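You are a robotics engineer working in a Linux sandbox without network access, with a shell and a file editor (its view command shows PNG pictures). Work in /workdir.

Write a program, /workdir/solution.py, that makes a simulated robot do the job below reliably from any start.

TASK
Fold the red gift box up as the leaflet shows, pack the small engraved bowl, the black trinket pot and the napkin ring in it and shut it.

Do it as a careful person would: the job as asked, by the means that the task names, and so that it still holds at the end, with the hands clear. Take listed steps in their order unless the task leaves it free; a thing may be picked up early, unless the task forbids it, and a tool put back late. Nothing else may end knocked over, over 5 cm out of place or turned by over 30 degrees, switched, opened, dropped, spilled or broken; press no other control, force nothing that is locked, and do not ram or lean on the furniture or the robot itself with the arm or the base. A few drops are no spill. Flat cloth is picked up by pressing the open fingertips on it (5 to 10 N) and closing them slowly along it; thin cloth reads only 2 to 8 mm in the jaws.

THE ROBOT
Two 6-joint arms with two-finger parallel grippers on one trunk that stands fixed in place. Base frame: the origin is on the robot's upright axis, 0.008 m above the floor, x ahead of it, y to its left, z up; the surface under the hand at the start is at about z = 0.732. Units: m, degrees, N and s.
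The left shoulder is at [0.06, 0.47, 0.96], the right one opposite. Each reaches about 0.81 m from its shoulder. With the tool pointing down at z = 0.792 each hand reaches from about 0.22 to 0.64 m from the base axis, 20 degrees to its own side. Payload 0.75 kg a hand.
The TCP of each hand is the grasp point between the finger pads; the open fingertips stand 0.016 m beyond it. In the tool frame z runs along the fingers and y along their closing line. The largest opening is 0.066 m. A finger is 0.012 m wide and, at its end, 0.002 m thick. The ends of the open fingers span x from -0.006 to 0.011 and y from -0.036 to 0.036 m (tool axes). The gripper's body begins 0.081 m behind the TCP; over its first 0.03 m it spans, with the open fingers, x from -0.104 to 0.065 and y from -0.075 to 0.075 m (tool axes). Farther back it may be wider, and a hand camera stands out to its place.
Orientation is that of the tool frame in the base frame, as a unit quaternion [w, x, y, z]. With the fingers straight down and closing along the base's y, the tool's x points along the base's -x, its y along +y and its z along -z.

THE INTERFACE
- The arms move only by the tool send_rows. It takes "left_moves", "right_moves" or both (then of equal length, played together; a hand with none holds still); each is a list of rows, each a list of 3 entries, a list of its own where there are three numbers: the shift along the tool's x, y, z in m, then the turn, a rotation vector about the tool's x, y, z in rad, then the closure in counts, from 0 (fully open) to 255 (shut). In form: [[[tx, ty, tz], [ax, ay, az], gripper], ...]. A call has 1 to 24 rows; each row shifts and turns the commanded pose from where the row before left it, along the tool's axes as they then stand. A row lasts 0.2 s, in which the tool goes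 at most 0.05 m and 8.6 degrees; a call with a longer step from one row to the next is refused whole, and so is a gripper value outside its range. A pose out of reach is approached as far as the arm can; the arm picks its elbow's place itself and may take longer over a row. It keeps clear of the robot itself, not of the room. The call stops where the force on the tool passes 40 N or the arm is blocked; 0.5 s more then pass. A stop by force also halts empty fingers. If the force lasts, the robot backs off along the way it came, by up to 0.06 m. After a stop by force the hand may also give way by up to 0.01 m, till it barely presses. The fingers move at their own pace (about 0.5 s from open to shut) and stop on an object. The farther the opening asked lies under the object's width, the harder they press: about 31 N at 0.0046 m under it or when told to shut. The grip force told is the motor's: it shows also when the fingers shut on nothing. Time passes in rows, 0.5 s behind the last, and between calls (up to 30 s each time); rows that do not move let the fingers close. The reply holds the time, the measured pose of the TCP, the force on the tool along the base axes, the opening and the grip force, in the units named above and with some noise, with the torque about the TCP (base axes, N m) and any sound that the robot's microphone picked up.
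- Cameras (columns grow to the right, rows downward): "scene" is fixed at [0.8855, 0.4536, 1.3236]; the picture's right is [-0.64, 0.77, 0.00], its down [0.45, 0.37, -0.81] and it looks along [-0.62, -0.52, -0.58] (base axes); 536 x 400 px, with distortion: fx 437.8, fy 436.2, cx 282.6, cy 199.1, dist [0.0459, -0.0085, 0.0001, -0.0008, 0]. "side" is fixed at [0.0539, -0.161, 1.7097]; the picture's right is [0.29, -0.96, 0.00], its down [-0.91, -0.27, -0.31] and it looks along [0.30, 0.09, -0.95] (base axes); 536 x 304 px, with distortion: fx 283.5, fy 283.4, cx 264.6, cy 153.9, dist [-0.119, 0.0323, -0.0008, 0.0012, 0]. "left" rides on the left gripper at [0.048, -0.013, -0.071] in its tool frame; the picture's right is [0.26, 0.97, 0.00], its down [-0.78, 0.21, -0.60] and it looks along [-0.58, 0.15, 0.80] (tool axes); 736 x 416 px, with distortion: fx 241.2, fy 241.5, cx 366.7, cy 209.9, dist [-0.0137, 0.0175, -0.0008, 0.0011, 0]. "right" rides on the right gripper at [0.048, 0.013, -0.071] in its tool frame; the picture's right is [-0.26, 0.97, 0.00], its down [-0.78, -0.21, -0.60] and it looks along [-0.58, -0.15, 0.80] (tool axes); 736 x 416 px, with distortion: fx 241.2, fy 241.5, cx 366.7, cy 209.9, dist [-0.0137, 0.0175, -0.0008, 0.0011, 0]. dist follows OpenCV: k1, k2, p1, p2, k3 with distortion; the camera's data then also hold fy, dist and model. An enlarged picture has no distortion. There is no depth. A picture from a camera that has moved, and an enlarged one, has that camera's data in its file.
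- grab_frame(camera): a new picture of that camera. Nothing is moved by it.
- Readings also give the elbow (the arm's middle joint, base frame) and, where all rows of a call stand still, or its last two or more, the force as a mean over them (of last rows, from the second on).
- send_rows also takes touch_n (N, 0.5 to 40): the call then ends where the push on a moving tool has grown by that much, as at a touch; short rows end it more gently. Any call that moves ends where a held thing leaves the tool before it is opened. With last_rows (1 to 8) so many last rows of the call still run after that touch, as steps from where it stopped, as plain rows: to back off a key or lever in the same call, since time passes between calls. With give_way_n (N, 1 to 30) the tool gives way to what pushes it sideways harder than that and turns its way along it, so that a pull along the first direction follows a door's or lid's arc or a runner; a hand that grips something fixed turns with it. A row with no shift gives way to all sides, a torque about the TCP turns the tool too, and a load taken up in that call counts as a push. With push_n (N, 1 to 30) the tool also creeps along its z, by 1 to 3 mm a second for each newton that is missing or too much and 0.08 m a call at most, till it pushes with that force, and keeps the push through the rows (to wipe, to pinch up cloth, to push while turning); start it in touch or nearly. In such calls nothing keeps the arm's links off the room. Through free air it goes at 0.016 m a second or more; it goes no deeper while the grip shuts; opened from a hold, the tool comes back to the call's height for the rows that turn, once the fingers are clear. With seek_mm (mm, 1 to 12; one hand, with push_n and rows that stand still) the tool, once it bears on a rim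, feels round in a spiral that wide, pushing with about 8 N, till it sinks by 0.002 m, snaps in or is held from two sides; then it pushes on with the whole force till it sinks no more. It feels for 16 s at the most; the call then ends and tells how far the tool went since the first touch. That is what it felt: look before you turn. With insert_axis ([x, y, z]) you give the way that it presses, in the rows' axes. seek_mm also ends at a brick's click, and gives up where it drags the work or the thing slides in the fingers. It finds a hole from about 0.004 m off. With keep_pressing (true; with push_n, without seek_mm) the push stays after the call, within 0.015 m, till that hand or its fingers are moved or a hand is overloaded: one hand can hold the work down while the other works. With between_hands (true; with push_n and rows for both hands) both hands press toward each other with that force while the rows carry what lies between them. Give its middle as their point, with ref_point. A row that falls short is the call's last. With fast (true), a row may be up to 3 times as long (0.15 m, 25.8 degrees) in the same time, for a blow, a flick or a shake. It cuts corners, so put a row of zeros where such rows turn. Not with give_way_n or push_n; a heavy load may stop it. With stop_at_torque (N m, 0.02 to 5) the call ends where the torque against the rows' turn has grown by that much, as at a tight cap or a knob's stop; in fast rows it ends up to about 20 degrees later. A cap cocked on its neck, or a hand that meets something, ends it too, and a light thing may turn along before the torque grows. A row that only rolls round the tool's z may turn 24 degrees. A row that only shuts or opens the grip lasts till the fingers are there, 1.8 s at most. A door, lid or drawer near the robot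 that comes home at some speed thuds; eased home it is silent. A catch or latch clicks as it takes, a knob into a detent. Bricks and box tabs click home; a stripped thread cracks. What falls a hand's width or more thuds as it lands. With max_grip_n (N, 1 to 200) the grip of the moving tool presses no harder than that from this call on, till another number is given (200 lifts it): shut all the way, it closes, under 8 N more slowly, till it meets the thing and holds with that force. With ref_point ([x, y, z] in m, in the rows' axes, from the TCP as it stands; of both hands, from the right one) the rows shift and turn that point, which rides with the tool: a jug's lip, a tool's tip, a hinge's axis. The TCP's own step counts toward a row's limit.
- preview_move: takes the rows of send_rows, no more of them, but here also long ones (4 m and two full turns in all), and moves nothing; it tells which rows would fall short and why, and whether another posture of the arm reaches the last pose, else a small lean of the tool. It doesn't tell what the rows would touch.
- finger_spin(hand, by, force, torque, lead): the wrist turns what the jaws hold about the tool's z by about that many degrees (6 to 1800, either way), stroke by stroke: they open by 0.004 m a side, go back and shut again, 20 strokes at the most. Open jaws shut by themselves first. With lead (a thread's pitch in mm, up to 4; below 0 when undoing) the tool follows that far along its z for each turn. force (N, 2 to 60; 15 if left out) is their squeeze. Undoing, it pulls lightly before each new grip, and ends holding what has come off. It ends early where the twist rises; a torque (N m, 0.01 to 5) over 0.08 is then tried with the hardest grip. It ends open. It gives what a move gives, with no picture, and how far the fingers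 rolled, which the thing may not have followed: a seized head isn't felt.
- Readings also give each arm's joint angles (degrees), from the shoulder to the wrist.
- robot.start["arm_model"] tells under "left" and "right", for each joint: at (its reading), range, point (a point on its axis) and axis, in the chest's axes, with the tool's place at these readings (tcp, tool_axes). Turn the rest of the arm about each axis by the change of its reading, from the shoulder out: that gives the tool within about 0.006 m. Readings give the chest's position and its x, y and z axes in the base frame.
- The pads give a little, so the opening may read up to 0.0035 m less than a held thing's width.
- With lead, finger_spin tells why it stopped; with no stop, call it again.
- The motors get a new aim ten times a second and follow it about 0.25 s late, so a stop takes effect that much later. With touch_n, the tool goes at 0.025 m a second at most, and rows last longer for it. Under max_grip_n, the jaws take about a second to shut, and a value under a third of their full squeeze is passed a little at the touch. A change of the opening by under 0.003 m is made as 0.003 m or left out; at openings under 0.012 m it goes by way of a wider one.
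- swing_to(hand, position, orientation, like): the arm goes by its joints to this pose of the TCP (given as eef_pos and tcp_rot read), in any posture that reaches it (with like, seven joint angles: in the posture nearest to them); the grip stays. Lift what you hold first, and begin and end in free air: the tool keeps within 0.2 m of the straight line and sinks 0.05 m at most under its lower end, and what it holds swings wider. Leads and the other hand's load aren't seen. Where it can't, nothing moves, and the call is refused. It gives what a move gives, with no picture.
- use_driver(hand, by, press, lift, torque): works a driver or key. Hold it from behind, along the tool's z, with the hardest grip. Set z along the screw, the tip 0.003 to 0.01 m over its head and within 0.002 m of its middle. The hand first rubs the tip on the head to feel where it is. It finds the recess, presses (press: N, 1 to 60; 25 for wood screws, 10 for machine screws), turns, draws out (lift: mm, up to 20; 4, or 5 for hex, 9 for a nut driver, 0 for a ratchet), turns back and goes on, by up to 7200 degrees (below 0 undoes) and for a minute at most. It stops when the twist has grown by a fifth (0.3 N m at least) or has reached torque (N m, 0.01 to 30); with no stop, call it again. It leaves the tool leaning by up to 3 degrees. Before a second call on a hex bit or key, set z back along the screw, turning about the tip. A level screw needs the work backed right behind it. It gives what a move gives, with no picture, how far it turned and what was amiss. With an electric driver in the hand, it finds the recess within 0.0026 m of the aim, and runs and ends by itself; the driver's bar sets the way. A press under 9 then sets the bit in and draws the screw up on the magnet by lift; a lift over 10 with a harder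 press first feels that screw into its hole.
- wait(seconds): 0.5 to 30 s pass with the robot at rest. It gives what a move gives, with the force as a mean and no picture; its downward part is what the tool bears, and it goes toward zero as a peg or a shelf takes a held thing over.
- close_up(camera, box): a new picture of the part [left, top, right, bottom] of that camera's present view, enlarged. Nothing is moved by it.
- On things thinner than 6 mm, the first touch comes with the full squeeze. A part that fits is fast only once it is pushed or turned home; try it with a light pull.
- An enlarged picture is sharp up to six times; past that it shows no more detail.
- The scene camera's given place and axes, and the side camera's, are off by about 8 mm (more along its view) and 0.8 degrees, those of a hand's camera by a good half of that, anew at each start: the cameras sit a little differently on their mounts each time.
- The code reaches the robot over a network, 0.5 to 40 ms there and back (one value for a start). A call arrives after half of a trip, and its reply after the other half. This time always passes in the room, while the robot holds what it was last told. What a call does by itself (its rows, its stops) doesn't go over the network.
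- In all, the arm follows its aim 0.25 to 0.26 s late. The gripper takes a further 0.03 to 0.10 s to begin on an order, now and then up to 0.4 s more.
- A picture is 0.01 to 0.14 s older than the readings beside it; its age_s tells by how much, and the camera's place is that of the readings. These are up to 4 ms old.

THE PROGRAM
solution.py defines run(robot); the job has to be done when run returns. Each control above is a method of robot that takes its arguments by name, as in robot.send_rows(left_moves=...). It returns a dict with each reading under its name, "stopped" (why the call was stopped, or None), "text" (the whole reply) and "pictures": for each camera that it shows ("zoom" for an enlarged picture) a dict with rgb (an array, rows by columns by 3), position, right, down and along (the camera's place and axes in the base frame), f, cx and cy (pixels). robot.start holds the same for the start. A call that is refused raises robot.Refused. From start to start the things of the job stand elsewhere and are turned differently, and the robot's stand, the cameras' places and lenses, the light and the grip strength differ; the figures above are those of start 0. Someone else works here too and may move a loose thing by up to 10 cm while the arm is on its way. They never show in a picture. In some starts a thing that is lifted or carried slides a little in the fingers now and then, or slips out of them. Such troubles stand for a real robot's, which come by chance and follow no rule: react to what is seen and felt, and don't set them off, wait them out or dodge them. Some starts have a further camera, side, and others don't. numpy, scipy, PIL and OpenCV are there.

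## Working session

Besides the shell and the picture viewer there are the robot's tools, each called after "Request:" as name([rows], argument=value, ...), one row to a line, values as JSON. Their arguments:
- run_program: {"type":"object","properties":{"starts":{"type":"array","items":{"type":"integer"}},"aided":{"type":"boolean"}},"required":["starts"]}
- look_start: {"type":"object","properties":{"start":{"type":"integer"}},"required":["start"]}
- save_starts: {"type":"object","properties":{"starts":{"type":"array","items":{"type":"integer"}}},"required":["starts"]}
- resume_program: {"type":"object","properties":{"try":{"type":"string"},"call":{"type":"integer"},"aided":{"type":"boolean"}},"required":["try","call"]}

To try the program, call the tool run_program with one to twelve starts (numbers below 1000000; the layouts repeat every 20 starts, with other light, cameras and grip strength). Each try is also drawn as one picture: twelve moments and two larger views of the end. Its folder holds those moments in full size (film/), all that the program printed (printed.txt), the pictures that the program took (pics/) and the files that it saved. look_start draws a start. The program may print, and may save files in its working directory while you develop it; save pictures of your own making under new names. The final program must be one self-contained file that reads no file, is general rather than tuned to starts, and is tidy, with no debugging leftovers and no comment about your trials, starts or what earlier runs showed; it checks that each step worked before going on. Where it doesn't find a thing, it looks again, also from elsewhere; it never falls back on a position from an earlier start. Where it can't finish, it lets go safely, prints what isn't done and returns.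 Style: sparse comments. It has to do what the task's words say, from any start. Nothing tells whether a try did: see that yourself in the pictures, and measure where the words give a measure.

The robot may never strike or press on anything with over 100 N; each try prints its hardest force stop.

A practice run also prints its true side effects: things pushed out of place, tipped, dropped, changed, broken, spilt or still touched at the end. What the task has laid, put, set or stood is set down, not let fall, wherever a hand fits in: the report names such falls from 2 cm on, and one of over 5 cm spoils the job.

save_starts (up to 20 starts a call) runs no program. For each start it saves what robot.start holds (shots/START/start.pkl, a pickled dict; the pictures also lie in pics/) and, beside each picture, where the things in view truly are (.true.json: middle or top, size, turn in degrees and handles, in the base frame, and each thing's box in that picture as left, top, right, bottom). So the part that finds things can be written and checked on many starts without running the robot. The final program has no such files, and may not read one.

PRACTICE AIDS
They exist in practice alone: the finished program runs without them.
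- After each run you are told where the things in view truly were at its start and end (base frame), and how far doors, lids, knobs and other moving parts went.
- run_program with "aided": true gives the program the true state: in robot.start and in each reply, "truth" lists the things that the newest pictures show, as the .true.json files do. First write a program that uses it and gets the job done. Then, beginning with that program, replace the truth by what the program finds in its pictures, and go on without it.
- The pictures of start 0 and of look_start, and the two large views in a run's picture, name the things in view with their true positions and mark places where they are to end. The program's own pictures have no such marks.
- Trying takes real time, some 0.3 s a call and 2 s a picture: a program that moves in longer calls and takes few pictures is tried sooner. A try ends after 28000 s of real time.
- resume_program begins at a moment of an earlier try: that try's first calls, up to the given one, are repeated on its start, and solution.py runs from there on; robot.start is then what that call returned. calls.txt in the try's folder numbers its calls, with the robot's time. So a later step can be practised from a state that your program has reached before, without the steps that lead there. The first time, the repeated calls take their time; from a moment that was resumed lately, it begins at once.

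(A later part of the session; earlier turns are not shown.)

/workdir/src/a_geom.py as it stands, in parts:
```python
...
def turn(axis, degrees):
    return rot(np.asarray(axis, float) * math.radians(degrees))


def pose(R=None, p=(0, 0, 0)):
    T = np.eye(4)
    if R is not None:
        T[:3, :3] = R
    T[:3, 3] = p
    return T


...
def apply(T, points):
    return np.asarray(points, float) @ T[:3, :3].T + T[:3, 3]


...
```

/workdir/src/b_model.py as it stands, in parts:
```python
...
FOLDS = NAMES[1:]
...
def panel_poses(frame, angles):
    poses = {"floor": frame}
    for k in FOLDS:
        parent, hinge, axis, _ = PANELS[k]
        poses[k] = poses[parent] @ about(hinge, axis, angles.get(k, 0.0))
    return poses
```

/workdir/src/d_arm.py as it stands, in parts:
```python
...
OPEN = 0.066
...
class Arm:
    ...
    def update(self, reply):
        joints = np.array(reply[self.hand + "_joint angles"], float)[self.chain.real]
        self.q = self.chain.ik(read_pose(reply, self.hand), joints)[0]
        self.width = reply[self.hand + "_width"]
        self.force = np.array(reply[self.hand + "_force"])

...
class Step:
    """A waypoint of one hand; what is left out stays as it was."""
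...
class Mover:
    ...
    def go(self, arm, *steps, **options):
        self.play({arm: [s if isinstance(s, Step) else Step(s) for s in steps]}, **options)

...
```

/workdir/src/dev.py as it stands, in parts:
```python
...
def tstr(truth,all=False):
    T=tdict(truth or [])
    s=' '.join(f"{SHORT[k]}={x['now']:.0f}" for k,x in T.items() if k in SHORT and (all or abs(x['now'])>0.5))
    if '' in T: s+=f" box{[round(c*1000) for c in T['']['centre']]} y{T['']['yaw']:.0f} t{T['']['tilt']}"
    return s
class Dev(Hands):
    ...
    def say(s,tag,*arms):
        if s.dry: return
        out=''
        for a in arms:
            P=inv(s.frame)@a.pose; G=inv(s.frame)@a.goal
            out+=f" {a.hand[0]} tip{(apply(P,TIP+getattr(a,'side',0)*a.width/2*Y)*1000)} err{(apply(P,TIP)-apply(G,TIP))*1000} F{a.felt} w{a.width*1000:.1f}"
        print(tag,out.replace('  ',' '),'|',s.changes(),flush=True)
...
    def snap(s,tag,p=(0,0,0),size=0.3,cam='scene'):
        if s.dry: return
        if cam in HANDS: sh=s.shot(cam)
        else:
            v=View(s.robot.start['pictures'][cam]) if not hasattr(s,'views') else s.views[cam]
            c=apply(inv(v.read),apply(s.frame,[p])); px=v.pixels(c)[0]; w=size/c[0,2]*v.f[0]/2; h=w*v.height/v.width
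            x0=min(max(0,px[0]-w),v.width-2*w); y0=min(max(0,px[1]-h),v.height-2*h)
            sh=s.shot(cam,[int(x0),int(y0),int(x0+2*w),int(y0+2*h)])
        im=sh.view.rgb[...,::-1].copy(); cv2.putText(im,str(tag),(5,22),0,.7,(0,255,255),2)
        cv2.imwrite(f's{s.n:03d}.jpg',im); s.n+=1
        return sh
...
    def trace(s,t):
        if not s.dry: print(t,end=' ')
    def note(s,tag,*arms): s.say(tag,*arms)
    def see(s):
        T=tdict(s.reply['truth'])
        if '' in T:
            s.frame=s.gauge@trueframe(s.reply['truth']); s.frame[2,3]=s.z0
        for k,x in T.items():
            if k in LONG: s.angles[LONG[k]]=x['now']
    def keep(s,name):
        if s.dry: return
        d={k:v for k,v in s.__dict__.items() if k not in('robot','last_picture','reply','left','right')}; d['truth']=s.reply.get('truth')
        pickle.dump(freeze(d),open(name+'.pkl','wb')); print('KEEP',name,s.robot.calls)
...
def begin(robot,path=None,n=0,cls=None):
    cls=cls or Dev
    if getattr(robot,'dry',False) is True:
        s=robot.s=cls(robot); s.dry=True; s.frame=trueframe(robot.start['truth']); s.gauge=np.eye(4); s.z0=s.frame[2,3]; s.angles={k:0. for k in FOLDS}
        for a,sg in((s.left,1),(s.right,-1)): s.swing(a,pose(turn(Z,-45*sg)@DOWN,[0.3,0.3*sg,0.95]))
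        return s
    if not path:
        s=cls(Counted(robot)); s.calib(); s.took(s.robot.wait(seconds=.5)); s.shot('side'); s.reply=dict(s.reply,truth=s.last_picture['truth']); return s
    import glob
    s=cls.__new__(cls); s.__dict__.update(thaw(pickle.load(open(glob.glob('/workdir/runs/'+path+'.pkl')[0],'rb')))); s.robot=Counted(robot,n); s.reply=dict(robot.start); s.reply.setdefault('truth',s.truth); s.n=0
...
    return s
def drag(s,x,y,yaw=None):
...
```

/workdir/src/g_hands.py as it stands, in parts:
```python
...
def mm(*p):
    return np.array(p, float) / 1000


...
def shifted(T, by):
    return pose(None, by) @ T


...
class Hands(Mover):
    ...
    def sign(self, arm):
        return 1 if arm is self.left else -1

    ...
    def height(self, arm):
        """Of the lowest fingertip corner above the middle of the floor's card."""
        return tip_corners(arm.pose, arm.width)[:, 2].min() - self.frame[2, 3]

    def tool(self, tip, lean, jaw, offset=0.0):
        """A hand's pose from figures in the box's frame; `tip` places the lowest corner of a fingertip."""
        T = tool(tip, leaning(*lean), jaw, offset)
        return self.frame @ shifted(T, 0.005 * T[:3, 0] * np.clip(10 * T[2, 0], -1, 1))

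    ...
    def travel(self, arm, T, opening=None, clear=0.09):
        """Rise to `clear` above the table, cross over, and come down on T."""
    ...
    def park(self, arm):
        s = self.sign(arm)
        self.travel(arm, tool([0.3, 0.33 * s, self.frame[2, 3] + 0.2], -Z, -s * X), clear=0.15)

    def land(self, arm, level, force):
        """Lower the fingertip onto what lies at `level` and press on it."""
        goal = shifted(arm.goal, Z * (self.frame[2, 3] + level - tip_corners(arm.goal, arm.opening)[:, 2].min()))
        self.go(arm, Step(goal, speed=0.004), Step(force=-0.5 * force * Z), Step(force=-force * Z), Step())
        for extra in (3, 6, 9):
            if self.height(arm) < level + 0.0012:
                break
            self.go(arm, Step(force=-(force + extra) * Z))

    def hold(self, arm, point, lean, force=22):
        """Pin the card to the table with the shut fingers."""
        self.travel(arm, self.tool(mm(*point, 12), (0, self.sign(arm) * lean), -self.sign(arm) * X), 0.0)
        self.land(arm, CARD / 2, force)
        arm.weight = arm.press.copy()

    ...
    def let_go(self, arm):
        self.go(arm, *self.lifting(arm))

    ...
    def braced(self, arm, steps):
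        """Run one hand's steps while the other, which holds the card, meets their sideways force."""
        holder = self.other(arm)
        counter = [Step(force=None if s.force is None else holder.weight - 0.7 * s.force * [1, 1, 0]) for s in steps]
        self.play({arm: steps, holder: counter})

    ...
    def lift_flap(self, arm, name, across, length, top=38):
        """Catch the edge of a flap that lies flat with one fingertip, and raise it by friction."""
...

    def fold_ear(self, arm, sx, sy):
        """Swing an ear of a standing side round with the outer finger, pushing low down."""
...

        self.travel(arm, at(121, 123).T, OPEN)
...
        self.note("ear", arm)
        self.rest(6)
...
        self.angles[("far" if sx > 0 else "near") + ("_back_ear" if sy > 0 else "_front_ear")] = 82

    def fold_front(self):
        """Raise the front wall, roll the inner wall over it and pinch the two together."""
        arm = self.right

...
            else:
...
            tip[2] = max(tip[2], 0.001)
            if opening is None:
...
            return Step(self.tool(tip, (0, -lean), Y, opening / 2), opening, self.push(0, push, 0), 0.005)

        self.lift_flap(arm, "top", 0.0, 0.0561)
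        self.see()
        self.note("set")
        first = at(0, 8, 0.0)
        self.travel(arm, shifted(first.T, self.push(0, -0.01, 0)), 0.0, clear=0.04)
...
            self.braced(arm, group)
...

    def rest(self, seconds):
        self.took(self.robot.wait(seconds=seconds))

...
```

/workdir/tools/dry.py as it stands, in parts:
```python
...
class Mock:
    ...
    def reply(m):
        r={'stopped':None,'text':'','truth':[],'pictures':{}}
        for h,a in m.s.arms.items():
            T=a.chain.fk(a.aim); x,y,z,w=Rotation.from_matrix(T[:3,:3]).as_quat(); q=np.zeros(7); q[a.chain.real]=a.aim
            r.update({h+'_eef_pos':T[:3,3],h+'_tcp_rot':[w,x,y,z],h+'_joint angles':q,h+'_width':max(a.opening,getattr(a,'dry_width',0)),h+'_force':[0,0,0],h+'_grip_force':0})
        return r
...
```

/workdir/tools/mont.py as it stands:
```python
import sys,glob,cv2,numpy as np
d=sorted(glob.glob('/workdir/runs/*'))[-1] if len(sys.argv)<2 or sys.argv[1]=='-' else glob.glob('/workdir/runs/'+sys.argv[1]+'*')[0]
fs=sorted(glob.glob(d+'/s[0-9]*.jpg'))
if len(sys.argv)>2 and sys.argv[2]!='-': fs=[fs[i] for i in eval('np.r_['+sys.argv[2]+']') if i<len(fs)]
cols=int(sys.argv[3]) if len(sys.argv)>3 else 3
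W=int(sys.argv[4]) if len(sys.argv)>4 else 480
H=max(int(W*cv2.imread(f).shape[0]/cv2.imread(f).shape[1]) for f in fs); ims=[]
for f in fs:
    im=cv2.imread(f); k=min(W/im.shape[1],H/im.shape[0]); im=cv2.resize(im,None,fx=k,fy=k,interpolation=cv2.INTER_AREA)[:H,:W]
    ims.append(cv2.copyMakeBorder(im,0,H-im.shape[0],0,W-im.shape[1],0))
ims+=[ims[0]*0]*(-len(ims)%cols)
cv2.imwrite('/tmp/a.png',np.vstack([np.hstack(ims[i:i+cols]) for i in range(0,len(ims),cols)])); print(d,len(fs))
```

Request:
resume_program(try="042_start11", call=100, aided=true)

```text
start 11: the program ran to its end; ended at 403 s after 56 calls; force stops 0; side effects: bx box is still touched; picture: runs/044_start11/film.png
truly, at the start (base frame, m): red gift box middle [0.422, 0.003, 0.742], turned -14.0 degrees; small engraved bowl middle [0.322, -0.313, 0.752], turned -149.0 degrees; red gift box inside top [0.422, 0.005, 0.744], turned -14.0 degrees; black trinket pot middle [0.232, -0.185, 0.752], turned -84.0 degrees; napkin ring middle [0.5, -0.292, 0.753], turned -84.0 degrees; red gift box left side middle [0.303, 0.034, 0.742], turned to 0.0 degrees (shut 90.0, open 0.0); red gift box left front ear middle [0.275, -0.075, 0.742], turned to -0.0 degrees (shut 90.0, open 0.0); red gift box inner wall middle [0.379, -0.164, 0.742], turned to -0.0 degrees (shut 90.0, open 0.0); red gift box left back ear middle [0.331, 0.143, 0.742], turned to 0.0 degrees (shut 90.0, open 0.0); red gift box front wall middle [0.394, -0.106, 0.742], turned to -0.0 degrees (shut 90.0, open 0.0); red gift box wall top middle [0.387, -0.135, 0.742], turned to -0.0 degrees (shut 90.0, open 0.0); red gift box back wall middle [0.45, 0.113, 0.742], turned to -0.0 degrees (shut 90.0, open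 0.0); red gift box left lid wing middle [0.368, 0.249, 0.742], turned to 0.0 degrees (shut 90.0, open 0.0); red gift box right front ear middle [0.513, -0.136, 0.742], turned to -0.0 degrees (shut 90.0, open 0.0); red gift box right side middle [0.541, -0.027, 0.742], turned to 0.0 degrees (shut 90.0, open 0.0); red gift box lid middle [0.477, 0.218, 0.742], turned to 0.0 degrees (shut 90.0, open 0.0)
truly, at the end (base frame, m): red gift box middle [0.339, 0.057, 0.742], turned -6.0 degrees; small engraved bowl middle [0.322, -0.313, 0.752], turned -149.0 degrees; red gift box inside top [0.339, 0.058, 0.744], turned -6.0 degrees; black trinket pot middle [0.232, -0.185, 0.752], turned -84.0 degrees; napkin ring middle [0.5, -0.292, 0.753], turned -84.0 degrees; red gift box back wall middle [0.351, 0.169, 0.742], turned to 0.0 degrees (shut 90.0, open 0.0); red gift box left back ear middle [0.278, 0.153, 0.772], turned to 79.0 degrees (shut 90.0, open 0.0); red gift box right back ear middle [0.421, 0.136, 0.774], turned to 81.6 degrees (shut 90.0, open 0.0); red gift box right front ear middle [0.404, -0.046, 0.774], turned to 66.3 degrees (shut 90.0, open 0.0); red gift box front wall middle [0.326, -0.056, 0.742], turned to 0.0 degrees (shut 90.0, open 0.0); red gift box left front ear middle [0.259, -0.022, 0.772], turned to 82.3 degrees (shut 90.0, open 0.0); red gift box wall top middle [0.323, -0.086, 0.742], turned to 0.1 degrees (shut 90.0, open 0.0); red gift box left side middle [0.24, 0.067, 0.769], turned to 83.6 degrees (shut 90.0, open 0.0); red gift box right side middle [0.44, 0.045, 0.768], turned to 78.4 degrees (shut 90.0, open 0.0); red gift box inner wall middle [0.32, -0.115, 0.742], turned to -0.0 degrees (shut 90.0, open 0.0); red gift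 box lid middle [0.363, 0.277, 0.742], turned to -0.0 degrees (shut 90.0, open 0.0)
truly, parts that move: red gift box left side turns from 90 (shut) to 0 (open) degrees: 0 at the start, 0 to 92 on the way, 83.6 at the end; red gift box left front ear turns from 90 (shut) to 0 (open) degrees: -0 at the start, -11.7 to 140.4 on the way, 82.3 at the end; red gift box inner wall turns from 90 (shut) to 0 (open) degrees: -0 at the start, -0 to -0 on the way, -0 at the end; red gift box left back ear turns from 90 (shut) to 0 (open) degrees: 0 at the start, -11.6 to 134.9 on the way, 79 at the end; red gift box front wall turns from 90 (shut) to 0 (open) degrees: -0 at the start, -0 to -0 on the way, 0 at the end; red gift box wall top turns from 90 (shut) to 0 (open) degrees: -0 at the start, -0 to 0.1 on the way, 0.1 at the end; red gift box back wall turns from 90 (shut) to 0 (open) degrees: -0 at the start, -0 to -0 on the way, 0 at the end; red gift box left lid wing turns from 90 (shut) to 0 (open) degrees: 0 at the start, 0 to 0 on the way, 0 at the end
-7/84 22/86 78/86 114/86 140/82 rest 140/82 119/78 97/78 82/78 82/78 
 -12/86 30/88 81/88 112/87 135/85 rest 135/85 120/80 102/79 79/79 79/79 
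 82 89 92 92 -> 87
 -7/78 22/87 83/88 120/86 141/81 rest 141/81 125/78 103/78 83/78 83/78 
 -12/87 30/89 86/88 120/88 140/85 rest 140/85 132/85 121/84 103/84 82/84 
 end  | nBE=79 fBE=82 fFE=66 nFE=82 nS=84 fS=78 box[339, 57, 742] y-6 t0
KEEP d 156
```

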